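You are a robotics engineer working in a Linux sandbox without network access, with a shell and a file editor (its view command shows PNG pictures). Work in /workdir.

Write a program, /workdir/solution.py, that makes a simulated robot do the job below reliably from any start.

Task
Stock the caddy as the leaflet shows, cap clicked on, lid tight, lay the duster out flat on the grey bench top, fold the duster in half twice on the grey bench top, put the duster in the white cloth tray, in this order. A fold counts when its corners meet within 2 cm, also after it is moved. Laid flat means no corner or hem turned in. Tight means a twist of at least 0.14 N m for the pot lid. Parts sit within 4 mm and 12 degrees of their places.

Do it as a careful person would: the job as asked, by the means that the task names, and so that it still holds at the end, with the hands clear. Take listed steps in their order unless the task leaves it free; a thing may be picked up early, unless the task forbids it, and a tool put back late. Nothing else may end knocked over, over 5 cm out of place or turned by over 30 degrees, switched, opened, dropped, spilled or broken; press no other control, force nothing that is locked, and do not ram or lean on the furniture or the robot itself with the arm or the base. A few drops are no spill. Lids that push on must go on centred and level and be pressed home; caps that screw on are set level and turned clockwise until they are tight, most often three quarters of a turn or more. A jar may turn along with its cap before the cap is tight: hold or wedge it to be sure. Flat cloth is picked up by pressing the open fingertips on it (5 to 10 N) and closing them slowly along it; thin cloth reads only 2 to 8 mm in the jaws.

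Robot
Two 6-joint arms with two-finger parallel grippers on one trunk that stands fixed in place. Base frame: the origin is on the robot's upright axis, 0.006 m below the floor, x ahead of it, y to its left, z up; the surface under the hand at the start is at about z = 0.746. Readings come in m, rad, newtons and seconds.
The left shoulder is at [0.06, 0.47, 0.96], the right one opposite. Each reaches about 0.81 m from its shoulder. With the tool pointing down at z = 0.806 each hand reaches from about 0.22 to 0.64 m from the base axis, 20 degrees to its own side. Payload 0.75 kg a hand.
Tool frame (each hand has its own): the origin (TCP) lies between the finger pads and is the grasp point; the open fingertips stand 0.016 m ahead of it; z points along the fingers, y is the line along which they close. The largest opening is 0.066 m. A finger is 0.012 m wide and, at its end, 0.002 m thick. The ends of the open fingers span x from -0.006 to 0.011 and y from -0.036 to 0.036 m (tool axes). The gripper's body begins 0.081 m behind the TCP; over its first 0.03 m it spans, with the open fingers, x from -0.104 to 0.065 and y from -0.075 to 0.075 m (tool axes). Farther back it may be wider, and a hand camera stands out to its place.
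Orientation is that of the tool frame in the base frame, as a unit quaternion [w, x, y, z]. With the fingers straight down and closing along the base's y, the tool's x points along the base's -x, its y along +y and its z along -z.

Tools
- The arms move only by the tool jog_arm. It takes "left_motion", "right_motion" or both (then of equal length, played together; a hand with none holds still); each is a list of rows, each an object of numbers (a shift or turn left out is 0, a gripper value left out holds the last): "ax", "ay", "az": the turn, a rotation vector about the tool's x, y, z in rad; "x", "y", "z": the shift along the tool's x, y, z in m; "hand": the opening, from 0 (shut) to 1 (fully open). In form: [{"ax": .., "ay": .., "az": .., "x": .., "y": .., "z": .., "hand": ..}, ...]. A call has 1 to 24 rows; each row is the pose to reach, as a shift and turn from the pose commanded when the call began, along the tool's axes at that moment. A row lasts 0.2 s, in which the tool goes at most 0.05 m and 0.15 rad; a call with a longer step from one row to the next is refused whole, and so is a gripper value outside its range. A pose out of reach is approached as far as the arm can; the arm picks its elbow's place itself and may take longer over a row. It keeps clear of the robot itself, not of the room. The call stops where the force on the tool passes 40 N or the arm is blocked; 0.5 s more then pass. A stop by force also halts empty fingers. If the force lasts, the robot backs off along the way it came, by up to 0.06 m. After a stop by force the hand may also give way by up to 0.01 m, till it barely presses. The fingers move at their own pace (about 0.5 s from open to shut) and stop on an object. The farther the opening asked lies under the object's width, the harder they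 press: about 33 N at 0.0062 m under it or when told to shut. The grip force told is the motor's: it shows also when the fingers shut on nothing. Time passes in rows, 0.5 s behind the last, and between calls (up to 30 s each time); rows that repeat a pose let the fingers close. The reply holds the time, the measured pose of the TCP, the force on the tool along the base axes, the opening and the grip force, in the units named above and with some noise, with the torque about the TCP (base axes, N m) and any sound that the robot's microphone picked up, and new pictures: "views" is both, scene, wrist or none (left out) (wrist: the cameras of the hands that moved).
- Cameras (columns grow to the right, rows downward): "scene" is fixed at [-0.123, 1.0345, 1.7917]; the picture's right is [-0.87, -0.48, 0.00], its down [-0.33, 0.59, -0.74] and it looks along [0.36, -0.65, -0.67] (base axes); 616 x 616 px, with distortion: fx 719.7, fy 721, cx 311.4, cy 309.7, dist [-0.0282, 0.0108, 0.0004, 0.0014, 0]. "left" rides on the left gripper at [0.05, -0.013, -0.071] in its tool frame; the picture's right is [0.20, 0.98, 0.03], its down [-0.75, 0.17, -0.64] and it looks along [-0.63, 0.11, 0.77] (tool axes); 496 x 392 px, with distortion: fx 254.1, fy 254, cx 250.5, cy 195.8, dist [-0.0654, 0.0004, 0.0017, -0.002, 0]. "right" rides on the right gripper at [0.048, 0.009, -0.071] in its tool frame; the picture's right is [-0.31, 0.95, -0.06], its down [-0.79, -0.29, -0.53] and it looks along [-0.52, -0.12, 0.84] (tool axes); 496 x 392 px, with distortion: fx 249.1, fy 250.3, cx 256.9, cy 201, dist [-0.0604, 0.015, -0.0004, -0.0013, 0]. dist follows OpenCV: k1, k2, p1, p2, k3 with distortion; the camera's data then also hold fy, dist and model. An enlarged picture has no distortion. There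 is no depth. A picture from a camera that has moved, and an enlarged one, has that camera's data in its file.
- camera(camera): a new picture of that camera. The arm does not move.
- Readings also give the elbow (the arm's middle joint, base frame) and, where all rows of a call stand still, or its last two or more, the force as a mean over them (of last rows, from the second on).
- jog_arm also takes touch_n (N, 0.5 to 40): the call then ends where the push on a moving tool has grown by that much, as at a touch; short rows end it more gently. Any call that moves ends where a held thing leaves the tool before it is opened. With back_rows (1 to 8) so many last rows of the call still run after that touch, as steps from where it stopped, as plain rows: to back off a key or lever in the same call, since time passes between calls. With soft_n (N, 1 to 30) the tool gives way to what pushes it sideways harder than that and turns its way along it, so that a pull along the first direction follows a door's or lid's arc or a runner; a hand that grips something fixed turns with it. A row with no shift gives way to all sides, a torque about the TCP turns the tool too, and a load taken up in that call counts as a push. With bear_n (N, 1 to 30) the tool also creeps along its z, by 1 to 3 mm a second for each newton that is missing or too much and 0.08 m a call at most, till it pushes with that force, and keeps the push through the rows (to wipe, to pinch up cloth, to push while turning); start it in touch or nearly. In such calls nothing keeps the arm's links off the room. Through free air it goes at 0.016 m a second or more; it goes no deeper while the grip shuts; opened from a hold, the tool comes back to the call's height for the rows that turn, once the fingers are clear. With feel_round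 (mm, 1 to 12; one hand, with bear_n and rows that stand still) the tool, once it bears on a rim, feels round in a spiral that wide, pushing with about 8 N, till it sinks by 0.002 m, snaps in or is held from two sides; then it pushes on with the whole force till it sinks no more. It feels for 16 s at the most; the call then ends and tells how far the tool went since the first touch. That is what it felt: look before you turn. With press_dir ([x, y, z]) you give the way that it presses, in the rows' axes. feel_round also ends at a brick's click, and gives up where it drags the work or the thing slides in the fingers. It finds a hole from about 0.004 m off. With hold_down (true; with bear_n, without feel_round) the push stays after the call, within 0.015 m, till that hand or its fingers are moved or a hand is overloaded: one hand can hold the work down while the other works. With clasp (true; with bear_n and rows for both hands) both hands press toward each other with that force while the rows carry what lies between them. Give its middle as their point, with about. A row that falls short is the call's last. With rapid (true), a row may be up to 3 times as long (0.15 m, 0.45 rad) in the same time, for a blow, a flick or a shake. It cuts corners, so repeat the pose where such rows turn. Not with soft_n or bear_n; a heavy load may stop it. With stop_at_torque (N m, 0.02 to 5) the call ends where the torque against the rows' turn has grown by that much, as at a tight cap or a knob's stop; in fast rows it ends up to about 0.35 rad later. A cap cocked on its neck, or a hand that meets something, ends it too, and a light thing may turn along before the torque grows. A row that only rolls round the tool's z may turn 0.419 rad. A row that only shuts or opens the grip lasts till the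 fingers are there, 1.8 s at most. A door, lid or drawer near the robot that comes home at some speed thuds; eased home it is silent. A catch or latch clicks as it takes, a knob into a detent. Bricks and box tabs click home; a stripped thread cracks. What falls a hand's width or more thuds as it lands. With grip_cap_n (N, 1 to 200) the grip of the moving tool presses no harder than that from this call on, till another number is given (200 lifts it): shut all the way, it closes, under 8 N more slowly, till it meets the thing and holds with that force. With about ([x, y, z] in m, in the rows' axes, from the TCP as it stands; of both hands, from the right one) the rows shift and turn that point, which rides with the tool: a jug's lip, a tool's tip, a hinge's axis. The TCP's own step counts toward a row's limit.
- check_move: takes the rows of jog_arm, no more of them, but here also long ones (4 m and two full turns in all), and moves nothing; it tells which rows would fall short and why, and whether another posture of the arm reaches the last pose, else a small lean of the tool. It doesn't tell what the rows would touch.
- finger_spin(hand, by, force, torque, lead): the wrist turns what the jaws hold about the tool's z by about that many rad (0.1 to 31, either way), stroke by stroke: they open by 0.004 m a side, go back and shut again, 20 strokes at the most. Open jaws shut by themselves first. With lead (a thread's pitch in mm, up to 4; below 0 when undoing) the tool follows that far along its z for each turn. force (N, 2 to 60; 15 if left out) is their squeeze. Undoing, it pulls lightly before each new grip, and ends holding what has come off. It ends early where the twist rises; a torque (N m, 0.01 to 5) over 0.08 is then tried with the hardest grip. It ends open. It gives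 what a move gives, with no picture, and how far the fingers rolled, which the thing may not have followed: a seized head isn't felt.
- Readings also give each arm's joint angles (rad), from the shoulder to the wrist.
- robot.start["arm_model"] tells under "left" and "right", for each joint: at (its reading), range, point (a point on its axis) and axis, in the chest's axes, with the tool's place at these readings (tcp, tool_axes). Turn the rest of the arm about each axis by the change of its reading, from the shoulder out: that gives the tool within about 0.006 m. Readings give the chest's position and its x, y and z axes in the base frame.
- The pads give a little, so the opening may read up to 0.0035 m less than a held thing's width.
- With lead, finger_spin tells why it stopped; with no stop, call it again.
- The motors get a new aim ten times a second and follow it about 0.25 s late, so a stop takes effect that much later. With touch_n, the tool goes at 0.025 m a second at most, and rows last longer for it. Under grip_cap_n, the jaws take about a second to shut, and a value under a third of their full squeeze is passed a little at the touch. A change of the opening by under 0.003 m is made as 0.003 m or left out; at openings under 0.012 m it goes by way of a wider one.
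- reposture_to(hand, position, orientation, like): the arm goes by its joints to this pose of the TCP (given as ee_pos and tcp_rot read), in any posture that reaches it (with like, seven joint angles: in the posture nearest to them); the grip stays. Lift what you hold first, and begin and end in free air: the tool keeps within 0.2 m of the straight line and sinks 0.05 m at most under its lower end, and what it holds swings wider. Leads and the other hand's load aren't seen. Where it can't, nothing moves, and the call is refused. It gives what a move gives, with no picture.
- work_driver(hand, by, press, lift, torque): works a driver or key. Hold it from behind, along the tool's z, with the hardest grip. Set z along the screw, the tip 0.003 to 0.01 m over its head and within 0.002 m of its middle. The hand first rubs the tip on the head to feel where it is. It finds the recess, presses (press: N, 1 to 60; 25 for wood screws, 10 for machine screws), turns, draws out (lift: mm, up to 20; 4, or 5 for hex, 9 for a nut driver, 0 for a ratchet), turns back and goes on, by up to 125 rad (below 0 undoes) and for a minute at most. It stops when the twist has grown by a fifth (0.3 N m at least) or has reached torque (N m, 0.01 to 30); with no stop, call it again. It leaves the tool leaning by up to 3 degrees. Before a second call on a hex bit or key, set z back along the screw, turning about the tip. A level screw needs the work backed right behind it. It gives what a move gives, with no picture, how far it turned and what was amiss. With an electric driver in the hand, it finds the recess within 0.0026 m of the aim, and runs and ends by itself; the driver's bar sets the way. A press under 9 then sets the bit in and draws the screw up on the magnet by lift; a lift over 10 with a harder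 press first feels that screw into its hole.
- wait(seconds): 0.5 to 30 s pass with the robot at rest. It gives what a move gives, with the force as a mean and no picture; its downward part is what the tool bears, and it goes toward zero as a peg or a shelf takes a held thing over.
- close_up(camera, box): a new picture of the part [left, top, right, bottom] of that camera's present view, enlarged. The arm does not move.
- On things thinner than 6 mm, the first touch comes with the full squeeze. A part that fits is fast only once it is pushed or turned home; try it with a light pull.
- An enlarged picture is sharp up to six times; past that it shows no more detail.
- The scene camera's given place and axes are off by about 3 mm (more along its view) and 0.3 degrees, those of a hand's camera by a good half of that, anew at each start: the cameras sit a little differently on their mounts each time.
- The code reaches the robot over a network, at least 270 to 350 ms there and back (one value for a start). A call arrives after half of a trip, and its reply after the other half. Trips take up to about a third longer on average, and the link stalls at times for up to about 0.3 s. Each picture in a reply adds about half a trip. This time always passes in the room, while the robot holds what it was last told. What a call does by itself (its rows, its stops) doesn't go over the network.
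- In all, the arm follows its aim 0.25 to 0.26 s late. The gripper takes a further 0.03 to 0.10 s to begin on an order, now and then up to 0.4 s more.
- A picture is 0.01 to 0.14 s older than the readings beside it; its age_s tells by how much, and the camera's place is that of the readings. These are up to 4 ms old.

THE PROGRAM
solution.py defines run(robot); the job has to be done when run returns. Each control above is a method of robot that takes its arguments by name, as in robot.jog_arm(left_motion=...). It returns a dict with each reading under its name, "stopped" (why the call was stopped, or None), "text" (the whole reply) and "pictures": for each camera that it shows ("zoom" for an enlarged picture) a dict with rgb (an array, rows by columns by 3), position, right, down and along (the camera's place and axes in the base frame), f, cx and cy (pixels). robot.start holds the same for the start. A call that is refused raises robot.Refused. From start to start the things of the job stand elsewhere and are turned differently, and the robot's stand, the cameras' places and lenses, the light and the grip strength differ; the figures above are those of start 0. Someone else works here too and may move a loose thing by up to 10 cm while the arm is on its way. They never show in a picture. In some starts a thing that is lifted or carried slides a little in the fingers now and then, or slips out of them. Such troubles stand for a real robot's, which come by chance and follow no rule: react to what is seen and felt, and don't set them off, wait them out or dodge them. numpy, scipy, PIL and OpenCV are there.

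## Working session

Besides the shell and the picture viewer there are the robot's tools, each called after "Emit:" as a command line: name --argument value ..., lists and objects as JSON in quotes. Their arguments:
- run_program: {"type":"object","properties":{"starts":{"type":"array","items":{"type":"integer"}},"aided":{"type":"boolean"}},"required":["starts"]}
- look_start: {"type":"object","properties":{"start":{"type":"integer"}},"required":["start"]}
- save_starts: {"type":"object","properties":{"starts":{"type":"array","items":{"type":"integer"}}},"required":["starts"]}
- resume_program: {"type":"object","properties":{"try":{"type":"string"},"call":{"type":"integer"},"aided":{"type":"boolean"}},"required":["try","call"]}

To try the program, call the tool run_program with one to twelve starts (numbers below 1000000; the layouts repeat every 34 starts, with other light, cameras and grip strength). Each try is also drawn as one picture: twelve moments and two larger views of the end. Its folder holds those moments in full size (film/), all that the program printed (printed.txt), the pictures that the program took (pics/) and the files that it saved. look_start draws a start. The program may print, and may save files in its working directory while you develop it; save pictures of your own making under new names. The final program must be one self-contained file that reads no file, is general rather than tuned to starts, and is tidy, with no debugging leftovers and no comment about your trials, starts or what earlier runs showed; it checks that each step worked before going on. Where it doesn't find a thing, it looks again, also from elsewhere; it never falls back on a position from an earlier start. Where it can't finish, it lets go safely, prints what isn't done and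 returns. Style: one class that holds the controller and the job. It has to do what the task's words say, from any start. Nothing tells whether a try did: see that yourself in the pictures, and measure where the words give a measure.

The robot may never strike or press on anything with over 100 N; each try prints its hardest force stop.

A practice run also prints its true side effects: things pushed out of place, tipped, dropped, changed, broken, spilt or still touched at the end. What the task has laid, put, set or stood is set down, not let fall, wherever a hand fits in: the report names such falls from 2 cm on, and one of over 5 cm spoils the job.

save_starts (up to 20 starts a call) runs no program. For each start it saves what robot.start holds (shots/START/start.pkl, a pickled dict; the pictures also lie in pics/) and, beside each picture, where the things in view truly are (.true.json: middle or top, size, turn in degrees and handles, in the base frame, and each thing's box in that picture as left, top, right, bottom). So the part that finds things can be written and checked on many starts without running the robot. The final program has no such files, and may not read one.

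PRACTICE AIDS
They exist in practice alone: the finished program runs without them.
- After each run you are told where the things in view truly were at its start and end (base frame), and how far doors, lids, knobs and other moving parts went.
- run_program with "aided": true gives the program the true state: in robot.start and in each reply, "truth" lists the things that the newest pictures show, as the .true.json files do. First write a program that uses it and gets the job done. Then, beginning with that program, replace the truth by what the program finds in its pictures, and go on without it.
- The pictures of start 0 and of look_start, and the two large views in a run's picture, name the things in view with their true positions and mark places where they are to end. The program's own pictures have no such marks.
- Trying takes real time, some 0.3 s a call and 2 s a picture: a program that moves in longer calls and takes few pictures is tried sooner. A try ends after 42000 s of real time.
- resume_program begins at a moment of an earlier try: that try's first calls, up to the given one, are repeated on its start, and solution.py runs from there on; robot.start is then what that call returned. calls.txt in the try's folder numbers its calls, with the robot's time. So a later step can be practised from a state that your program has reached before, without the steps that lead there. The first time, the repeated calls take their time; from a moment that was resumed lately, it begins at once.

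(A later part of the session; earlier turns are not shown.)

```bash
cd /workdir && cat src/35_plan.py src/40_look.py src/90_job.py; cat dev/harness.py; cat tmp/y6.py; cat tmp/y3.py
```

```text
    # ------------------------------------------------------------ keeping clear

    def clearance(self, hand, q, width=OPENING, skip=(), load=None):
        """How near an arm and its load come to the robot's platform, the bench and the things on it."""
        tool = self.tool(hand, q)
        points = carry(tool, hand_points(width))
        told = np.vstack([points, carry(forward(hand, q), hand_points(width))])
        platform = np.maximum(told[:, 0] - PLATFORM_EDGE, told[:, 2] - PLATFORM_TOP).min()
        load = load or self.held[hand]
        if load:
            points = np.vstack([points, carry(tool @ load[1], body_points(load[0]))])
            skip = (*skip, load[0])
        forearm = self.arm_spine(hand, q)[8:14]
        girth = np.r_[np.zeros(len(points)), np.full(len(forearm), 0.04)]
        points = np.vstack([points, forearm[:, :3]])
        gaps = [distance_to(name, frame, points) for name, frame in self.place.items() if name not in skip]
        if "bench" not in skip:
            gaps.append(points[:, 2] - self.level)
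        return min((np.min(gaps, 0) - girth).min(), platform)

    def arm_gap(self, postures):
        left, right = (self.arm_spine(hand, postures[hand]) for hand in HANDS)
        return (length(left[:, None, :3] - right[:, :3]) - left[:, 3:] - right[:, 3]).min()

    def route(self, hand, goal):
        """A joint path to a posture: straight if that is clear, else by way of raised ones."""
        start = self.q[hand]
        wanted = min(0.04, 0.8 * self.clearance(hand, start), 0.8 * self.clearance(hand, goal))

        def raised(q, height, drawn):
            tool = self.tool(hand, q)
            back = unit(flat(SHOULDER[hand] - tool[:3, 3])) * drawn
            lifted = shifted(tool, max(0.0, self.level + height - tool[2, 3]) * UP + back)
            return np.clip(self.posture(hand, lifted), JOINT_LOW, JOINT_HIGH)

        detours = [[]] + [[raised(start, height, 0.0), raised((start + goal) / 2, height, drawn),
                           raised(goal, height, 0.0)] for drawn in (0.0, 0.12) for height in (0.2, 0.28, 0.36)]
        options = []
        for detour in detours:
            stops = [start, *detour, goal]
            path = [q for a, b in zip(stops, stops[1:]) if np.abs(a - b).max() > 0.003
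                    for q in self.joint_path(hand, a, b)] or [goal]
            options.append((min(self.clearance(hand, q) for q in path), path))
            if options[-1][0] >= wanted:
                break
        return max(options, key=lambda option: option[0])[1]

    def make_room(self, hand, postures, watch=None):
        """Take the other arm away if it is near these postures or hides the points to watch."""
        other = OTHER[hand]
        near = min(self.arm_gap({hand: q, other: self.q[other]}) for q in postures) < 0.04
        if near or (watch is not None and self.hidden(other, self.q[other], watch) > 0):
            spines = np.vstack([self.arm_spine(hand, q)[:, :3] for q in postures])
            self.follow({other: self.route(other, self.resting_posture(other, watch, spines))})

    def travel(self, hand, goal, width=None):
        path = self.route(hand, goal)
        self.make_room(hand, path)
        self.follow({hand: path}, {hand: width})

    def park(self, points, right=None):
        """Take both arms out of the scene camera's way to some points; the right one may be told where to."""
        goals = {hand: self.resting_posture(hand, points) for hand in HANDS}
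        if right is not None and not self.hidden("right", right, points):
            goals["right"] = right
        paths = {hand: self.route(hand, q) for hand, q in goals.items() if np.abs(q - self.q[hand]).max() > 0.05}
        if paths:
            self.follow(paths, {hand: OPENING for hand in paths if not self.held[hand]})

    def within_reach(self, hand, rotation, tips, level_jaws=False):
        """The pose with the fingertips at a place, leaned outward as far as the arm needs it."""
        tool = pose(rotation, tips - rotation @ TIPS)
        axis = np.cross(unit(flat(tips - SHOULDER[hand])), UP)
        if level_jaws:
            axis = rotation[:, 1] * np.sign(rotation[:, 1] @ axis)

        def strained(lean):
            q = self.posture(hand, hinge(turn(axis * lean), tips) @ tool)
            return q[1] > JOINT_HIGH[1] - 0.02 or q[2] < 0.68 or q[4] > 1.85

        lean = 0.0
        if strained(lean):
            for step in 0.6 * 0.5 ** np.arange(9):
                lean += step * strained(lean + step)
        return hinge(turn(axis * lean), tips) @ tool
    # ------------------------------------------------------------ cameras

    def camera_frame(self, camera):
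        return self.scene_frame if camera == "scene" else self.tool(camera) @ self.mount[camera]

    def wide_pixels(self, camera, points, frame=None):
        """Where points show in a camera's plain picture."""
        wide = self.wide[camera]
        seen = carry(inverse(self.camera_frame(camera) if frame is None else frame), points)
        slopes = np.clip(seen[:, :2] / np.maximum(seen[:, 2:], 1e-3), -1.5, 1.5)
        slopes *= 1 + wide.get("dist", [0.0])[0] * (slopes ** 2).sum(1, keepdims=True)
        return slopes * wide["f"] + [wide["cx"], wide["cy"]]

    def look(self, camera, points=None, margin=6):
        """A new view of a camera: all of it, or enlarged on some points."""
        if points is None:
            picture = self.call("camera", camera=camera)["pictures"][camera]
        else:
            size = np.array(self.wide[camera]["rgb"].shape[1::-1])
            pixels = np.clip(self.wide_pixels(camera, points), 0, size)
            half = np.clip(np.ptp(pixels, axis=0) / 2 + margin, size / 12, size / 2 - 1)
            middle = np.clip((pixels.min(0) + pixels.max(0)) / 2, half, size - 1 - half)
            box = [int(value) for value in np.r_[middle - half, middle + half]]
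            picture = self.call("close_up", camera=camera, box=box)["pictures"]["zoom"]
        grey = self.grey[camera, points is not None]
        if camera == "scene":
            return make_view(picture, self.scene_frame, grey)
        tool = camera_pose(picture) @ inverse(self.told_mount[camera])
        self.q[camera] = self.sharpen(camera, self.q[camera], tool)
        return make_view(picture, self.camera_frame(camera), grey)

    def balance(self, camera, centre):
        """Correct the white balance of a camera's plain and enlarged pictures by the bench round a place."""
        spots = level_grid(centre, 0.22, 0.008).reshape(-1, 3)
        for enlarged in (False, True):
            view = self.look(camera, spots if enlarged else None)
            colours = sample(view["image"], project(view, spots))
            value = colours.mean(1)
            plain = (value > 0.4) & (np.ptp(colours, axis=1) < 0.35 * value)
            if plain.sum() > 60:
                self.grey[camera, enlarged] *= np.percentile(colours[plain], 60, axis=0)

    def gaze(self, hand):
        """The direction, in tool axes, in which the hand's camera sees past the fingers."""
        tips = unit(TIP * UP - self.mount[hand][:3, 3])
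        return about_y(0.2) @ unit(tips * [1, 0, 1])

    def viewing_pose(self, hand, target, rotation, distance):
        return pose(rotation, target - rotation @ (self.gaze(hand) * distance + self.mount[hand][:3, 3]))

    def arm_spine(self, hand, q):
        """Points along an arm, with the radius that it has there."""
        elbow, tool = arm_frames(hand, q + self.zero[hand])
        wrist, body = carry(tool, [[0, 0, -HAND_LENGTH], [-0.02, 0, -0.1]])
        links = [(SHOULDER[hand] - 0.12 * UP, elbow, 0.06), (elbow, wrist, 0.055), (wrist, body, 0.09),
                 (body, tool[:3, 3], 0.045)]
        return np.vstack([np.c_[np.linspace(a, b, 7), np.full(7, radius)] for a, b, radius in links])

    def hidden(self, hand, q, points):
        """The share of some points that an arm would hide from the scene camera."""
        spine = self.arm_spine(hand, q)
        gaps = segment_gap(spine[:, None, :3], self.scene_frame[:3, 3], np.asarray(points)[None])
        return (gaps < spine[:, 3:]).any(0).mean()

    def resting_posture(self, hand, points=None, away_from=None):
        """A raised posture near the present one that hides little and leaves room for the other arm."""
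        options = []
        for inward, reach in itertools.product(np.arange(-1.75, 0.6, 0.25), (0.22, 0.34, 0.46)):
            way = SENSE[hand] * inward
            q = backward(hand, pose(pointing_down(way), SHOULDER[hand] + reach * heading(way) + 0.11 * UP))
            cost = 0.02 * np.abs(q - self.q[hand])[:3].sum()
            if points is not None:
                cost += self.hidden(hand, q, points)
            if away_from is not None:
                spine = self.arm_spine(hand, q)
                cost += 20 * max(0.0, 0.2 - (length(spine[:, None, :3] - away_from).min(1) - spine[:, 3]).min())
            options.append((cost, q))
        return min(options, key=lambda option: option[0])[1]

    # ------------------------------------------------------------ calibration

    def caddy_corners(self, frame=None, margin=0.0):
        frame = self.place["caddy"] if frame is None else frame
        return carry(frame, box_corners(np.array(CADDY_SIZE) + [2 * margin, 2 * margin, 0]))

    @staticmethod
    def caddy_fits(view, frame, share, least=0.1):
        """Whether the share of the caddy's outline that was found is most of what shows of it."""
        points = carry(frame, np.vstack([edge[0] for edge in caddy_outline(None)]))
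        blue = cv2.dilate(tint(view, "blue"), np.ones((5, 5)))
        return share > max(least, 0.6 * (sample(blue, project(view, points)) > 0.4).mean())

    def search_caddy(self):
        """The caddy's pose as the scene camera sees it, with the fit's information, or None."""
        view = self.look("scene")
        grid = level_grid(np.array([0.45, 0.0, self.level + CADDY_SIZE[2]]), 0.9, 0.004)[:, 90:-90]
        chart = sample(np.minimum(tint(view, "blue"), 1), project(view, grid))
        tried, found = [], []
        for _, top in match_pattern(chart, grid, caddy_pattern, 0.125, np.arange(72) * np.pi / 36):
            guess = shifted(top, -CADDY_SIZE[2] * UP)
            if any(np.abs(self.caddy_corners(guess) - corners).max() < 0.05 for corners in tried):
                continue
            tried.append(self.caddy_corners(guess))
            view = self.look("scene", self.caddy_corners(guess, 0.015))
            frame, shares, information = align_caddy(view, guess)
            self.note('search_caddy', shares, self.caddy_fits(view, frame, shares[0]), frame[:3, 3])  #D
            if shares[0] > 0.55 - 0.04 * len(self.seated) and self.caddy_fits(view, frame, shares[0]) and frame[2, 2] > 0.98:
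                found.append((shares[0], frame, information))
            if len(tried) == 4 or shares[0] > 0.8:
                break
        return max(found, key=lambda entry: entry[0])[1:] if found else None

    def move_caddy(self, frame):
        self.place["caddy"] = pose(about_z(bearing(frame[:, 0])), flat(frame[:3, 3]) + self.level * UP)
        for name in self.seated:
            self.place[name] = self.seat(name)

    def refind_caddy(self):
        """Look for the caddy again; gives how far it has moved."""
        before = self.caddy_corners()
        for margin in (0.08, 0.02, 0.16):
            self.park(np.vstack([before, self.caddy_corners(margin=margin)]))
            found = self.search_caddy()
            if found:
                self.move_caddy(found[0])
                view = self.look("scene", self.caddy_corners(margin=0.015))
                self.move_caddy(fit_pose([view], caddy_outline, self.place["caddy"], [0, 0, 0.05, 0.01, 0.01, 0],
                                         (0.008, 0.004, 0.002, 0.001))[0])
                return length(self.caddy_corners() - before).max()
        raise RuntimeError("the caddy was not found")

    def find_caddy(self):
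        """Find the caddy, and level the scene camera and take the bench's height by it."""
        middle = np.array([0.45, 0.1, self.level])
        area = level_grid(middle, 0.5, 0.05)[:, 6:-5].reshape(-1, 3)
        for points in (area, area[area[:, 1] > 0.2], area[area[:, 1] < 0.2]):
            self.park(points)
            self.balance("scene", middle)
            found = self.search_caddy()
            if found:
                break
        else:
            raise RuntimeError("the caddy was not found")
        seen, information = inverse(self.scene_frame) @ found[0], found[1]
        told = camera_pose(self.wide["scene"])
        root = np.linalg.cholesky(information).T

        def unpack(x):
            return told @ nudge(x[:6]), pose(about_z(bearing(found[0][:, 0]) + x[6]), found[0][:3, 3] + x[7:])

        def misfit(x):
            camera, caddy = unpack(x)
            return np.r_[root @ six_of(inverse(camera @ seen) @ caddy), x[:3] / 0.004, x[3:6] / 0.003]

        self.scene_frame, self.place["caddy"] = unpack(least_squares(misfit, np.zeros(10), x_scale=0.003).x)
        self.level = self.place["caddy"][2, 3]
        self.stocker = self.nearer_hand(self.place["caddy"][:3, 3])

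    def find_bench(self):
        view = self.look("scene")
        grid = level_grid(np.array([0.55, 0.0, self.level]), 1.1, 0.01)
        pixels = project(view, grid)
        pale = np.maximum(tint(view, "grey"), ramp(view["hsv"][..., 2], 0.7, 0.9)).astype(np.float32)
        chart = (sample(pale, pixels) - 0.5) * in_picture(view, pixels, 6)
        allowed = (np.abs(grid[..., 0] - 0.55) < 0.25) & (np.abs(grid[..., 1]) < 0.6)
        self.bench = match_pattern(chart, grid, bench_pattern, 0.75, np.arange(-2.5, -0.6, 0.025), allowed)[0][1]

    def bench_margin(self, spots):
        """How far places lie inside the bench's edges."""
        x, y, _ = np.moveaxis(carry(inverse(self.bench), spots), -1, 0)
        return np.minimum(-outside_box(x, y, BENCH_SIZE) - 0.01, spots[..., 0] - PLATFORM_EDGE - 0.04)

    def calibration_postures(self, hand, count):
        """Raised postures, as unlike each other as can be, from which the hand sees the caddy."""
        random = np.random.default_rng(0)
        target = carry(self.place["caddy"], CADDY_SIZE[2] * UP)
        way, far = bearing(target - SHOULDER[hand]), length(flat(target - SHOULDER[hand]))
        blocker = self.arm_spine(OTHER[hand], self.q[OTHER[hand]])
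        options = []
        for _ in range(2500):
            rotation = pointing_down(way + random.uniform(-1.7, 1.7), random.uniform(0, 1.2),
                                     way + random.uniform(-2.2, 2.2))
            tool = self.viewing_pose(hand, target, rotation, random.uniform(0.3, max(0.5, far - 0.2)))
            q = self.posture(hand, tool)
            eye = carry(tool, self.mount[hand][:3, 3])
            if (joint_room(q) > 0.12 and abs(q[3]) < 1.3 and abs(q[5]) < 1.9 and unit(eye - target)[2] > 0.42
                    and self.clearance(hand, q) > 0.07 and tool[2, 3] > self.level + 0.21
< truncated lines 274-294 >
...x):
            x = x * spread
            self.stand[hand] = shifted(hinge(turn(x[:3]), SHOULDER[hand]), x[3:6])
            self.zero[hand], self.mount[hand] = np.r_[0.0, x[6:11]], mount @ nudge(x[11:])

        def misfit(x):
            adopt(x)
            return np.concatenate([root @ six_of(inverse(self.tool(hand, q) @ self.mount[hand] @ seen) @ caddy)
                                   for q, seen, root, caddy in sightings] + [x])

        x = np.zeros(len(spread))
        adopt(x)
        for q in self.calibration_postures(hand, 7):
            self.travel(hand, q)
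            if len(sightings) < 2:
                self.balance(hand, self.place["caddy"][:3, 3] - 0.1 * EX)
            view = self.look(hand, self.caddy_corners(), 14 if len(sightings) > 1 else 34)
            frame, shares, information = align_caddy(view, self.place["caddy"])
            self.note('calib', hand, shares, (frame - self.place["caddy"])[:3, 3] * 1000)  #D
            if shares[0] > 0.55:
                doubt = np.linalg.inv(information) + np.diag([5e-4] * 3 + [2e-4] * 3) ** 2
                sightings.append((self.q[hand], inverse(view["frame"]) @ frame,
                                  np.linalg.cholesky(np.linalg.inv(doubt)).T, self.place["caddy"]))
                x = least_squares(misfit, x, loss="soft_l1", f_scale=3.0, max_nfev=12).x
                adopt(x)
        self.note('calibrated', hand, len(sightings), np.degrees(self.zero[hand]), x, np.abs(misfit(x)[:-17]).max(initial=0))  #D
        return len(sightings) >= 4

    # ------------------------------------------------------------ the job

    def recover(self):
        """After a mishap: note what the hands have lost, and raise them."""
        self.call("wait", seconds=1.0)
        laden = {hand: self.tips(hand) for hand in HANDS if self.site is not None and self.holds_cloth(hand)}
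        if laden:
            self.sweep([{hand: shifted(tips, min(0.0, self.level + 0.03 - tips[2, 3]) * UP) for hand, tips in laden.items()}])
        for hand in HANDS:
            if self.held[hand] and not self.holds(hand, self.held[hand][0]):
                self.lost[self.held[hand][0]] = flat(self.load_pose(hand)[:3, 3]) + self.level * UP
                self.held[hand] = None
            if not self.held[hand]:
                self.set_jaws(hand, self.width(hand) + 0.012)
            tool = self.tool(hand)
            tips = carry(tool, TIPS)
            if tips[2] < self.level + 0.15:
                self.slide(hand, self.within_reach(hand, tool[:3, :3], flat(tips) + (self.level + 0.17) * UP))
        if "caddy" in self.lost:
            self.refind_caddy()
            del self.lost["caddy"]

    def achieve(self, step, *arguments, tries=8):
        """Do a step, again if something goes wrong."""
        for self.mishaps in range(tries):
            try:
                if self.mishaps:
                    self.recover()
                return step(*arguments)
            except (RuntimeError, self.robot.Refused) as error:
                self.note('FAILED', step.__name__, arguments, error)  #D
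                trouble = error
        raise RuntimeError(trouble)

    def prepare(self):
        """Find the things and calibrate the arms."""
        self.find_caddy()
        self.find_bench()
        self.survey(STANDING, self.bench[:3, 3], 1)
        for hand in (OTHER[self.stocker], self.stocker):
            self.travel(OTHER[hand], self.resting_posture(OTHER[hand], away_from=self.caddy_corners() + 0.2 * UP))
            if not self.calibrate(hand):
                raise RuntimeError(f"the {hand} hand's camera doesn't see the caddy")
        if self.refind_caddy() > 0.004:
            raise RuntimeError("the caddy was moved")
        missing = [name for name in STANDING if name not in self.place]
        if missing:
            self.survey(missing, self.place["caddy"][:3, 3] / 2 + self.bench[:3, 3] / 2 - 0.1 * EX, 8)

    def locate(self, name):
        """Find a thing whose place is not known."""
        near = self.lost.get(name, self.bench[:3, 3])
        if name in BARS:
            if name not in self.lost and "rest" not in self.place:
                self.locate("rest")
            near = self.lost.pop(name, None)
            self.find_bars([bar for bar in BARS if bar not in self.seated],
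                           self.place["rest"][:3, 3] if near is None else near)
        else:
            self.survey([name], near)
        if name not in self.place:
            raise RuntimeError(f"the {name} was not found")

    def stock(self, name):
        hand, helper = self.stocker, OTHER[self.stocker]
        for _ in range(8):
            if name in self.seated:
                return self.check_seat(hand, name)
            if self.held[hand]:
                self.fit_in(hand)
            elif self.held[helper]:
                (self.hand_over if name in BARS else self.put_aside)(helper)
            elif name in self.place:
                (self.fetch_bar if name in BARS else self.fetch)(name)
            else:
                self.locate(name)
        raise RuntimeError(f"the {name} is not in its place")
import pickle, time, os, traceback
np.set_printoptions(suppress=True, linewidth=220, precision=2)
TRUE = dict(caddy='care caddy', can='spray can', pot='grease pot', oil='oil bottle', brush='wire brush', rod='brass rod', stone='polishing stone', cap='can cap', lid='pot lid', duster='duster', tray='white cloth tray', rest='tool rest', bench='grey bench top', leaflet='leaflet')
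V = {}
class Dev(Job):
    def __init__(self, robot, state=None):
        self.log = []; self.n = 0; self.truth = {t['name']: t for t in robot.start.get('truth', [])}; self.t0 = time.time()
        if state is None: Job.__init__(self, robot)
        else:
            self.__dict__.update(pickle.load(open(state, 'rb'))); self.robot = robot; self.now.update(robot.start); self.__dict__.setdefault('going', {h: np.zeros(6) for h in HANDS}); self.__dict__.setdefault('lost', {}); self.stocker = 'left'; self.__dict__.setdefault('mishaps', 0); self.__dict__.setdefault('lid_turn', 0); self.__dict__.setdefault('caddy_home', self.place['caddy']); self.grey = {(c, z): self.grey.get((c, z), self.grey.get(c)).copy() for c in self.wide for z in (False, True)}
    def call(self, control, **k):
        t = time.time(); aim = {h: self.aim[h].copy() for h in HANDS}
        r = Job.call(self, control, **k); self.n += 1
        self.truth.update({t['name']: t for t in r.get('truth', [])})
        e = dict(n=self.n, control=control, args=k, reply={a: b for a, b in r.items() if a != 'pictures'}, real=time.time() - t, aim=aim, tool={h: self.tool(h) for h in HANDS}, q=dict(self.q))
        if 'camera' in k: e['frame'] = self.camera_frame(k['camera']); e['grey'] = self.grey[k['camera'], control == 'close_up'].copy()
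        self.log.append(e)
        extra = [l for l in r['text'].split('\n') if not l.startswith(('time', 'left_', 'right_', 'chest', 'left joints', 'right joints', 'stops so far', 'stopped in')) and 'stops so far' not in l and 'of its own' not in l and l.strip() not in ('', 'taken')]
        if extra or r['stopped']: self.note('   >>', control, r['stopped'], '|', ' / '.join(extra))
        return r
    def note(self, *a):
        with open('notes.txt', 'a') as f: print(f"[{self.n} {self.now.get('time')}]", *[round(float(x), 4) if isinstance(x, (float, np.floating)) else x for x in a], file=f)
    def mark(self, name):
        d = {k: v for k, v in self.__dict__.items() if k not in ('robot', 'log', 't0')}; d['now'] = {k: v for k, v in self.now.items() if k != 'pictures'}
        pickle.dump(d, open(f'state_{self.n}_{name}.pkl', 'wb')); self.note('MARK', name, 'real', round(time.time() - self.t0), 'cpu', round(time.process_time()))
    def true(self, name):
        t = self.truth.get(TRUE[name]) or self.truth.get('cloth tray' if name == 'tray' else '')
        return t
    def adopt_truth(self, names=('can','pot','oil','cap','lid','tray','rest','leaflet')):
        c = self.true('caddy'); self.off = self.place['caddy'][:3, 3] - (np.array(c['centre']) - [0, 0, .015])
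        for n in names:
            t = self.truth.get('cloth tray') if n == 'tray' else self.true(n)
            if t is None: continue
            p = np.array(t['centre']) + self.off; p[2] = self.level; R = about_z(np.radians(t.get('yaw', 0)))
            if n == 'leaflet': p = p - R @ [0, .085, 0]
            self.place[n] = pose(R, p)
    def to_true(self):
        c = self.caddy0; return pose(about_z(np.radians(c[0]['yaw'])), np.array(c[0]['centre']) - [0, 0, .015]) @ inverse(c[1])
    def miss(self, name, frame):
        if not hasattr(self, 'caddy0'): self.caddy0 = (self.true('caddy'), self.place['caddy'])
        t = self.truth.get('cloth tray') if name == 'tray' else self.true(name)
        if not t or not self.caddy0[0]: return ''
        c = np.array(t['centre']); mine = carry(self.to_true(), self.extent(name, frame).mean(0))
        return 'vs truth', ((mine - c) * 1000).round(1).tolist(), t.get('yaw'), t.get('tilt')
    def draw(self, view, outline, frame, tag):
        im = (view['image'] * 150).clip(0, 255).astype(np.uint8)[..., ::-1].copy()
        for o, f in zip(*((outline, frame) if isinstance(outline, list) else ([outline], [frame]))):
            for e in o(carry(inverse(f), view['eye'])):
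                for p in project(view, carry(f, e[0])): cv2.circle(im, tuple(int(v) for v in np.clip(p, -9, 9999) + .5), 1, (255, 0, 255), -1)
        cv2.imwrite(f'fit_{self.n:03d}_{len(os.listdir(".")):03d}_{tag}.jpg', im)
    def cloth_note(self, view, rim, tag='cloth'):
        d = self.true('duster'); c = np.r_[(rim.min(0) + rim.max(0))[:2] / 2, self.level]; H = .26; cell = .0013
        g = level_grid(c, H, cell)[::-1, ::-1].transpose(1, 0, 2); im = (sample(view['image'], project(view, g)) * 150).clip(0, 255).astype(np.uint8)[..., ::-1].copy()
        P = lambda p: (int((H - p[1] + c[1]) / cell + .5), int((H - p[0] + c[0]) / cell + .5))
        for p in rim[::4]: im[min(P(p)[1], len(im) - 1), min(P(p)[0], len(im) - 1)] = (255, 0, 255)
        for t, b, a, s in rim_corners(rim): cv2.putText(im, f'{s:.1f}', P(t - .012 * (a + b)), 0, .35, (255, 255, 255))
        box = rim_box(rim); own = []
        if d:
            own = carry(inverse(self.to_true()), np.array(d['own_corners']))
            for i, p in enumerate(own): cv2.circle(im, P(p), 2, (255, 0, 0), -1); cv2.putText(im, str(i), P(p), 0, .4, (255, 0, 0))
            own = ((own - self.level * UP) * 1000).round().astype(int).tolist()
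        cv2.putText(im, f'{os.getcwd()[-11:]} {self.n} {d and d.get("lies_open")}', (3, 14), 0, .45, (255, 255, 255))
        cv2.imwrite(f'fit_{self.n:03d}_{tag}.jpg', im)
        self.note(tag, 'area', round(ring_area(rim) / .0972, 3), 'sides', (length(np.roll(box, -1, 0) - box) * 1000).round(), 'dent', round(1000 * length(even_ring(box)[:, None] - rim).min(1).max()), '|', d and (d.get('lies_open'), round(1000 * (d['top_z'] - self.caddy0[0]['centre'][2] + .015))), own, own and d['lies_open'] < .6 and ('GAP', [int(length(np.array(own[a]) - own[b])) for a, b in ((0, 3), (1, 2), (0, 1), (2, 3), (0, 2), (1, 3))]) or '')
    def own(self):
        d = self.true('duster')
        return d and ((carry(inverse(self.to_true()), np.array(d['own_corners'])) - self.level * UP) * 1000).round().astype(int).tolist()
    def done(self): pickle.dump(self.log, open('log.pkl', 'wb'))
def find_state(robot):
    import glob
    if not robot.start.get('time'): return None
    best = []
    for f in glob.glob('/workdir/runs/*/state_*.pkl'):
        if not any(k in f for k in globals().get('MARKS', ('stocked',))): continue
        now = pickle.load(open(f, 'rb'))['now']
        best.append((abs(now['time'] - robot.start['time']) * .002 + sum(length(np.array(now[h + '_ee_pos']) - robot.start[h + '_ee_pos']) for h in HANDS), -os.path.getmtime(f), f))
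    open('notes.txt', 'a').write(f'STATE {min(best)}\n')
    return min(best)[2]
def run(robot):
    job = Dev(robot, globals().get('STATE') or find_state(robot))
    try: experiment(job)
    except Exception: job.note(traceback.format_exc()); print(traceback.format_exc()[-600:])
    finally: job.done()
def next_variant():
    L = open('/workdir/tmp/queue.txt').read().strip().split('\n'); open('/workdir/tmp/queue.txt', 'w').write('\n'.join(L[1:] + L[:1]))
    open('notes.txt', 'a').write('VARIANT ' + L[0] + '\n'); return eval('dict(' + L[0] + ')')
def at_call(j, run, n):
    j.n = n
    for h in HANDS: j.q[h] = j.read_joints(h)
    j.aim = [e for e in pickle.load(open(f'/workdir/runs/{run}/log.pkl', 'rb')) if e['n'] == n + 1][0]['aim']
STATE='/workdir/runs/042_start17/state_462_flat.pkl'
def snap(j,tag,p,s=(.1,.1,.04)):
    j.look('scene',p+box_corners(s));j.note('   SNAP',tag,j.own(),[j.width(h) for h in HANDS])
def experiment(j):
    V.update(next_variant())
    rim=j.see_duster();box=rim_box(rim);c=box.mean(0)
    al=unit(box[1]-box[0]+box[2]-box[3]);al=al*np.sign(al[1]);ac=np.cross(al,UP)
    C=lambda sx,sy: box[((box-c)@(sx*ac+sy*al)).argmax()]
    w,d,lean=V['w'],V['d'],V['lean'];st={};ends={};outs={}
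    if V.get('tent'):
        o=unit(-ac-al);t={'left':j.stance('left',C(-1,-1)-.03*o,o)[1]}
        j.hover_over(t,.06,.04);j.pinch(t,.04,4.5);j.set_jaws('left',.012);j.sweep([j.raised(t,.1)],touching=False);snap(j,'tent',C(-1,-1))
    for h in HANDS:
        o,o2=unit(ac-SENSE[h]*al),unit(-ac-SENSE[h]*al);sp=C(1,-SENSE[h])-d*o;goal=C(-1,-SENSE[h])-(d+w/2)*o2+.008*UP
        move=shifted(hinge(turn(lean*np.cross(UP,o2))@swing(o,-o2),sp),goal-sp)
        st[h]=j.stance(h,sp,o,[shifted(hinge(swing(o,-o2),sp),goal-sp)])[1];ends[h]=move@st[h];outs[h]=o2
    j.take_aim(st,rim);j.pinch(st,w,4.5);snap(j,'pinched',c,(.3,.4,.02))
    def arc(t): return {h:pose(between(st[h],ends[h],t)[:3,:3],st[h][:3,3]+(1-np.cos(np.pi*t))/2*(ends[h]-st[h])[:3,3]+.07*np.sin(np.pi*t)*UP) for h in HANDS}
    j.sweep([arc(t) for t in np.linspace(.1,.6,6)],.012);snap(j,'mid',c,(.3,.4,.02))
    j.sweep([arc(t) for t in np.linspace(.7,1,4)],.012);snap(j,'down',C(-1,1))
    j.play({h:[j.aim[h]]*3 for h in HANDS},dict.fromkeys(HANDS,V['open']));snap(j,'open',C(-1,1))
    j.sweep([j.raised(ends,0.004,outs,.06),j.raised(ends,.08,outs,.06)],.012,touching=False)
    j.see_duster();snap(j,'end',C(-1,1));snap(j,'end',C(-1,-1));j.mark('fold1')
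def experiment(j):
    if not j.seated:
        j.achieve(j.prepare,tries=3);j.mark('cal')
        for n in SEATS:
            j.achieve(j.stock,n,tries=6)
            if n=='lid': j.achieve(j.tighten_lid,tries=2);j.mark('tight')
        j.park(j.caddy_corners());j.mark('stocked')
    j.achieve(j.find_tray,tries=2);j.achieve(j.clear_site,tries=2);j.mark('site')
    j.achieve(j.spread_duster,tries=3);j.mark('flat')
    j.achieve(j.fold_lengthwise,tries=2);j.mark('fold1');j.achieve(j.fold_across,tries=2);j.mark('fold2');j.achieve(j.put_away,tries=2);j.mark('end')
```

```bash
cd /workdir && python dev/show.py rim_corners rim_box even_ring ring_depth tint level_grid fit_pose; cat tmp/g.sh; ls; ls runs | tail -30; ls runs/042_start17
```

```text
def rim_corners(rim):
    """The corners of a cloth's rim: tip, the ways of the rim before and after it, how square it is."""
    def spot(offset):
        return np.roll(rim, -offset, 0)

    def opening(before, after):
        return np.arctan2(np.cross(after, before)[:, 2], (after * before).sum(1)) % (2 * np.pi)

    sharp = opening(spot(-9) - rim, spot(9) - rim) + opening(spot(-20) - rim, spot(20) - rim)
    before, after = unit(spot(-32) - spot(-4)), unit(spot(32) - spot(4))
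    crooked = np.max([length(np.cross(spot(way * offset) - spot(way * 4), side))
                      for way, side in ((-1, before), (1, after)) for offset in range(0, 32, 4)], 0)
    square = np.exp(-((opening(before, after) - np.pi / 2) / 0.35) ** 2 - (crooked / 0.007) ** 2)
    tips = np.flatnonzero((sharp == ndimage.minimum_filter1d(sharp, 25, mode="wrap")) & (sharp < 5.2))
    return [(rim[i], before[i], after[i], square[i]) for i in tips]
def rim_box(rim):
    """The four-sided figure whose sides run along most of a rim, anticlockwise, a long side first."""
    box = np.c_[cv2.boxPoints(cv2.minAreaRect(rim[:, :2].astype(np.float32))), np.full(4, rim[0, 2])]
    box = box[::1 if ring_area(box) > 0 else -1]
    nearest = segment_gap(rim[:, None], box, np.roll(box, -1, 0)).argmin(1)
    lines = []
    for side in range(4):
        points = np.vstack([rim[nearest == side], box[side], box[(side + 1) % 4]])
        dx, dy, x, y = cv2.fitLine(1000 * points[:, :2].astype(np.float32), cv2.DIST_HUBER, 0, 0.01, 0.001).ravel()
        lines.append([dy, -dx, (dx * y - dy * x) / 1000])
    meets = np.cross(np.roll(lines, 1, 0), lines)
    box[:, :2] = meets[:, :2] / meets[:, 2:]
    return np.roll(box, int(length(box[1] - box[0]) < length(box[2] - box[1])), 0)
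def even_ring(ring, step=0.002):
    """A closed line, anticlockwise and with its points at even steps."""
    ring = np.vstack([ring, ring[:1]])[::1 if ring_area(ring) > 0 else -1]
    run = np.r_[0, np.cumsum(length(np.diff(ring, axis=0)))]
    return np.stack([np.interp(np.arange(0, run[-1], step), run, column) for column in ring.T], -1)
def ring_depth(ring, points):
    """How far points lie inside a closed line."""
    return np.array([cv2.pointPolygonTest(ring[:, :2].astype(np.float32), point[:2].tolist(), True) for point in points])
def tint(view, colour):
    """How well each pixel fits a colour, from 0 to 1."""
    if colour not in view:
        hue, saturation, value = cv2.split(view["hsv"])
        if colour == "black":
            share = ramp(value, 0.48, 0.34) * ramp(saturation * value, 0.14, 0.08)
        elif colour == "light":
            share = 2 * np.clip(value * (1 - saturation) - 0.8, 0, 1)
        elif colour == "grey":
            share = ramp(value, 0.45, 0.62) * ramp(saturation, 0.2, 0.1)
        elif colour == "slate":
            share = ramp(value, 0.08, 0.16) * ramp(value, 1.25, 1.05) * ramp(saturation, 0.3, 0.15)
        else:
            middle, spread, least = HUES[colour]
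            saturation = saturation + 0.3 * np.maximum(value - 1.5, 0)
            share = (ramp(np.abs((hue - middle + 180) % 360 - 180), spread + 4, spread - 4)
                     * ramp(saturation, least - 0.07, least + 0.07) * ramp(saturation * value, 0.03, 0.08))
            if colour == "blue":
                share = share * saturation * value
                strong = share[share > 0.15]
                share = np.minimum(share / (np.percentile(strong, 80) if strong.size > 30 else 1.0), 1.2)
        view[colour] = share.astype(np.float32)
    return view[colour]
def level_grid(centre, half, cell):
    """Points on a level square; the first index runs along y, the second along x."""
    steps = np.arange(-round(half / cell), round(half / cell) + 1) * cell
    x, y = np.meshgrid(steps, steps)
    return np.stack([x, y, 0 * x], -1) + centre
def fit_pose(views, outline, start, spread, reaches, pivot=(0.0, 0.0, 0.0), noise=0.001):
    """Fit a thing's pose to its edges in some views.

    spread tells how far the pose may be from start: three turns about the pivot
    and three shifts, in the thing's own axes.  Gives the pose, for each view the
    share of the outline that was found, and the information matrix.
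    """
    six, spread = np.zeros(6), np.maximum(spread, 1e-6)
    to_pivot = pose(np.eye(3), pivot)
    frame, shares, information = start, [0.0] * len(views), np.eye(6)
    for reach in reaches:
        traces = []
        for index, view in enumerate(views):
            edges = outline(carry(inverse(frame), view["eye"]))
            if edges:
                traces.append((index, view, *trace_edges(view, frame, edges, reach)))
        for _ in range(4):
            information, pull = np.diag(spread ** -2.0), -six / spread ** 2
            for index, view, local, planes, weight in traces:
                error = ((carry(frame, local) - view["eye"]) * planes).sum(1)
                pixel = length(frame[:3, 3] - view["eye"]) / view["lens"][0, 0]
                shares[index] = np.mean((weight > 0.3) & (np.abs(error) < 0.0005 + 0.7 * pixel))
                weight = weight / (1 + (error / (0.3 * reach + 0.3 * pixel)) ** 2) ** 2 / noise ** 2
                normals = planes @ frame[:3, :3]
                rates = np.hstack([np.cross(local - pivot, normals), normals])
                information += rates.T @ (rates * weight[:, None])
                pull -= rates.T @ (weight * error)
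            six = six + np.linalg.solve(information, pull)
            frame = start @ to_pivot @ nudge(six) @ inverse(to_pivot)
    return frame, np.array(shares), information
#!/bin/bash
# g.sh RUN... : notes and SNAP pictures
A=""; for r in "$@"; do d=$(basename runs/${r}*); grep -v 'MARK\| aim ' runs/$d/notes.txt | cut -c1-220; N=$(grep ' SNAP \| cloth ' runs/$d/notes.txt | tail -n +2 | sed 's/^\[\([0-9]*\) [0-9.]*\] cloth.*/f\1/; s/^\[\([0-9]*\).*/\1/' | tr '\n' ','); A="$A $d:${N%,}"; done; python tmp/show.py ${C:-4} ${W:-400} $A
build.py
dev
pics
py
runs
shots
solution.py
src
start0
tmp
028_start15
028_start16
028_start17
028_start19
028_start20
028_start9
029_start20
030_start17
031_start17
033_start17
034_start17
035_start17
036_start17
037_start17
038_start17
039_start17
040_start17
041_start17
042_start17
043_start17
044_start17
045_start17
046_start17
047_start17
048_start17
049_start17
050_start17
051_start17
052_start17
053_start17
calls.txt
film
film.png
fit_393_005_tray.jpg
fit_393_006_tray.jpg
fit_396_cloth.jpg
fit_399_010_aim.jpg
fit_400_011_aim.jpg
fit_420_cloth.jpg
fit_423_014_aim.jpg
fit_424_015_aim.jpg
fit_439_cloth.jpg
fit_442_018_aim.jpg
fit_443_019_aim.jpg
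fit_462_cloth.jpg
fit_465_cloth.jpg
fit_468_024_aim.jpg
fit_469_025_aim.jpg
fit_484_cloth.jpg
fit_486_028_aim.jpg
fit_500_cloth.jpg
fit_502_031_aim.jpg
fit_514_cloth.jpg
log.pkl
notes.txt
pics
printed.txt
solution.py
state_393_site.pkl
state_396_seen.pkl
state_420_seen.pkl
state_439_seen.pkl
state_462_flat.pkl
state_462_seen.pkl
state_480_fold1.pkl
state_497_fold2.pkl
state_514_end.pkl
```

```bash
cd /workdir && for r in 046 047 048 049 050 051; do echo == $r; grep -h 'VARIANT\|pinch\|hanging\| cloth ' runs/${r}_start17/notes.txt | cut -c1-230; done; python - <<'E'
import pickle
L=pickle.load(open('/workdir/runs/051_start17/log.pkl','rb'))
t=[t for e in L for t in e['reply'].get('truth',[]) if t['name']=='duster'][-1];print(t)
E
```

```text
== 046
[484 940.6] cloth area 0.496 sides [356. 138. 359. 133.] dent 10 | (0.51, 14) [[450, 179, 2], [464, -172, 3], [450, -184, 9], [469, 168, 3]] 
[500 975.3] cloth area 0.492 sides [353. 133. 364. 135.] dent 15 | (0.51, 15) [[453, 165, 4], [461, -186, 2], [431, -209, 5], [465, 146, 2]] 
[516 1009.2] cloth area 0.458 sides [411. 137. 352. 139.] dent 40 | (0.48, 28) [[448, 186, 8], [462, -162, 0], [421, -226, 1], [488, 118, 0]] 
[532 1049.0] cloth area 0.457 sides [400. 137. 356. 133.] dent 33 | (0.48, 26) [[445, 135, 2], [460, -210, 1], [413, -274, 0], [483, 70, 0]] 
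== 047
VARIANT w=[.045],f=10
[484 940.6] cloth area 0.496 sides [356. 138. 359. 133.] dent 10 | (0.51, 14) [[450, 179, 2], [464, -172, 3], [450, -184, 9], [469, 168, 3]] 
== 048
VARIANT w=[.064],f=10
[484 940.6] cloth area 0.496 sides [356. 138. 359. 133.] dent 10 | (0.51, 14) [[450, 179, 2], [464, -172, 3], [450, -184, 9], [469, 168, 3]] 
== 049
VARIANT w=[.045,.055],f=10,up=.014
[484 940.6] cloth area 0.496 sides [356. 138. 359. 133.] dent 10 | (0.51, 14) [[450, 179, 2], [464, -172, 3], [450, -184, 9], [469, 168, 3]] 
== 050
[484 940.6] cloth area 0.496 sides [356. 138. 359. 133.] dent 10 | (0.51, 14) [[450, 179, 2], [464, -172, 3], [450, -184, 9], [469, 168, 3]] 
[490 954.8] pinch right 0.066 4.5 0.0029 [2.5 1.8 0.3] [ 1.5  -0.45  3.97] [403.83  -4.65] lean 0.17
[491 954.8]    pinched [[447, 164, 4], [461, -146, 3], [446, -157, 9], [469, 142, 3]]
[493 958.5]    hanging [[440, 8, 19], [458, -25, 49], [457, -34, 47], [467, 3, 51]]
[501 975.4] cloth area 0.25 sides [188. 141. 200. 123.] dent 22 | (0.27, 38) [[435, 58, 13], [454, 11, 0], [430, 12, 0], [451, 24, 20]] 
== 051
VARIANT f=11
[465 894.0] cloth area 0.968 sides [352. 268. 351. 270.] dent 11 | (0.98, 10) [[273, 161, 4], [278, -187, 2], [549, -181, 0], [539, 171, 0]] 
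[473 917.6] pinch left 0.04 11.0 0.0021 [ 1.2 -2.1 -2.5] [-0.91  0.43  3.48] [408.33 139.62] lean 0.0
[473 917.6] pinch right 0.04 11.0 0.0021 [ 0.   0.6 -2.6] [-1.18  0.03  3.41] [ 418.73 -154.49] lean 0.0
[474 917.6]    pinched [[289, 163, 4], [294, -188, 3], [515, -191, 0], [529, 163, 0]]
[476 920.9]    hanging [[411, 165, 46], [410, -183, 39], [419, -193, 55], [414, 160, 35]]
[485 940.7] cloth area 0.495 sides [353. 138. 358. 134.] dent 9 | (0.5, 17) [[478, 172, 2], [482, -180, 2], [471, -189, 10], [490, 165, 4]] ('GAP', [14, 16, 352, 354, 361, 345])
[491 954.2] pinch right 0.066 11.0 0.0029 [2.8 1.9 8.7] [ 2.6  -2.09  4.05] [426.35  -9.69] lean 0.17
[492 954.2]    pinched [[482, 143, 2], [481, -154, 1], [472, -162, 10], [493, 131, 5]]
[494 958.0]    hanging [[463, 2, 27], [490, -17, 49], [485, -28, 43], [477, 19, 43]]
[502 975.1] cloth area 0.259 sides [183. 136. 189. 140.] dent 21 | (0.27, 19) [[433, 47, 2], [451, 21, 6], [455, 15, 0], [454, 29, 8]] ('GAP', [28, 9, 31, 16, 38, 8])
{'name': 'duster', 'centre': [0.391, -0.058, 0.741], 'corners': [[0.461, -0.146, 0.74], [0.458, 0.028, 0.745], [0.32, 0.035, 0.751], [0.328, -0.147, 0.737]], 'top_z': 0.756, 'own_corners': [[0.436, 0.046, 0.739], [0.455, 0.02, 0.743], [0.459, 0.014, 0.737], [0.458, 0.028, 0.745]], 'lies_open': 0.27}
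```

```bash
cd /workdir && cat tmp/show.py; cat dev/util.py; C=3 W=520 tmp/g.sh 053 | tail -12
```

```text
"""show.py COLS W item... ; item = RUN:N (view of call N), RUN:fN (fit pictures of call N), or a file"""
from dev.util import *
cols,w=int(sys.argv[1]),int(sys.argv[2]);ims=[];C={}
for a in sys.argv[3:]:
    if ':' not in a: L=[cv2.imread(a)]
    else:
        run,ns=a.split(':');L=[]
        for n in ns.split(','):
            if n[0]=='f': L+=[cv2.imread(f) for f in sorted(glob.glob(f'runs/{run}/fit_{int(n[1:]):03d}_*'))]
            else:
                V=C.setdefault(run,None) or views(run);C[run]=V;k=max(k for k in V if k<=int(n));L.append(bgr(load(V[k])['image']))
    for im in L:
        s=w/max(im.shape[:2]);im=cv2.resize(im,None,fx=s,fy=s,interpolation=cv2.INTER_AREA);cv2.putText(im,a[-22:],(3,12),0,.4,(255,255,255));ims.append(im)
H=max(i.shape[0] for i in ims);ims=[np.pad(i,((0,H-i.shape[0]),(0,w-i.shape[1]),(0,0))) for i in ims]
while len(ims)%cols: ims.append(ims[0]*0)
cv2.imwrite('tmp/o.png',np.vstack([np.hstack(ims[i:i+cols]) for i in range(0,len(ims),cols)]))
import sys,glob,json,pickle;sys.path[:0]=['/workdir/dev','/workdir/tmp']
from lib import *
from mont import mont
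def views(run):
    """call number -> (view loader, log entry)"""
    run=sorted(glob.glob(f'/workdir/runs/{run}*'),key=len)[0];log=pickle.load(open(run+'/log.pkl','rb'))
    fs=sorted(glob.glob(run+'/pics/*.png'),key=lambda f:int(f.split('/')[-1].split('_')[0]));ls=[l for l in log if l['control'] in('camera','close_up')]
    fs=fs[len(fs)-len(ls):]
    return {l['n']:(f,l) for f,l in zip(fs,ls)}
def load(e):
    f,l=e;p=json.load(open(f[:-3]+'json'));p['rgb']=cv2.imread(f)[...,::-1];return make_view(p,l['frame'],l['grey'])
def state(run,name=''):
    run=sorted(glob.glob(f'/workdir/runs/{run}*'),key=len)[0];f=sorted(glob.glob(f'{run}/state_*{name}.pkl'),key=lambda f:int(f.split('state_')[1].split('_')[0]))[-1]
    j=Dev.__new__(Dev);j.__dict__.update(pickle.load(open(f,'rb')));j.note=print;return j
def bgr(im): return (im*150).clip(0,255).astype(np.uint8)[...,::-1].copy()
def topdown(v,c,half=.25,cell=.001): return bgr(sample(v['image'],project(v,level_grid(np.array(c),half,cell)[::-1,::-1].transpose(1,0,2))))
[473 913.2] pinch left 0.034 4.5 0.0021 [-0.2 -1.  -1.1] [-3.02 -1.08  2.03] [527.88 155.22] lean 0.0
[473 913.2] pinch right 0.034 4.5 0.0 [-5.2 -3.1  2.2] [0.38 1.52 3.79] [ 536.88 -164.76] lean 0.0
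[478 923.4] pinch right 0.04 6.5 0.0 [0.3 1.3 4.2] [-0.89  4.5   3.73] [ 536.88 -164.76] lean 0.0
[483 937.5] pinch right 0.046 8.5 0.0017 [-4.1 -0.6 -0.3] [-2.58  5.27  4.23] [ 536.88 -164.76] lean 0.0
[484 937.5]    SNAP pinched [[279, 168, 4], [288, -178, 3], [530, -159, 1], [526, 160, 0]] [0.0021, 0.0017]
[486 942.2]    SNAP mid [[279, 168, 4], [284, -178, 2], [385, -156, 74], [388, 142, 66]] [0.0021, 0.0017]
[488 946.0]    SNAP down [[277, 167, 5], [282, -178, 4], [305, -152, 10], [309, 130, 5]] [0.0021, 0.0017]
[490 948.0]    SNAP open [[277, 167, 5], [282, -179, 5], [299, -150, 12], [311, 130, 6]] [0.012, 0.0118]
[491 950.6]    >> jog_arm None | left hand out of reach, approached as far as the arm can: row 6 (row 6: the arm would meet the robot's body; short by 0.006 m and 0.0 rad)
[495 958.3] cloth area 0.486 sides [347. 135. 357. 133.] dent 5 | (0.5, 26) [[276, 167, 4], [282, -179, 4], [293, -168, 17], [296, 145, 26]] ('GAP', [36, 20, 346, 313, 335, 325])
[496 958.3]    SNAP end [[276, 167, 4], [282, -179, 4], [293, -168, 17], [296, 145, 26]] [0.0659, 0.0659]
[497 958.3]    SNAP end [[276, 167, 4], [282, -179, 4], [293, -168, 17], [296, 145, 26]] [0.0659, 0.0659]
```

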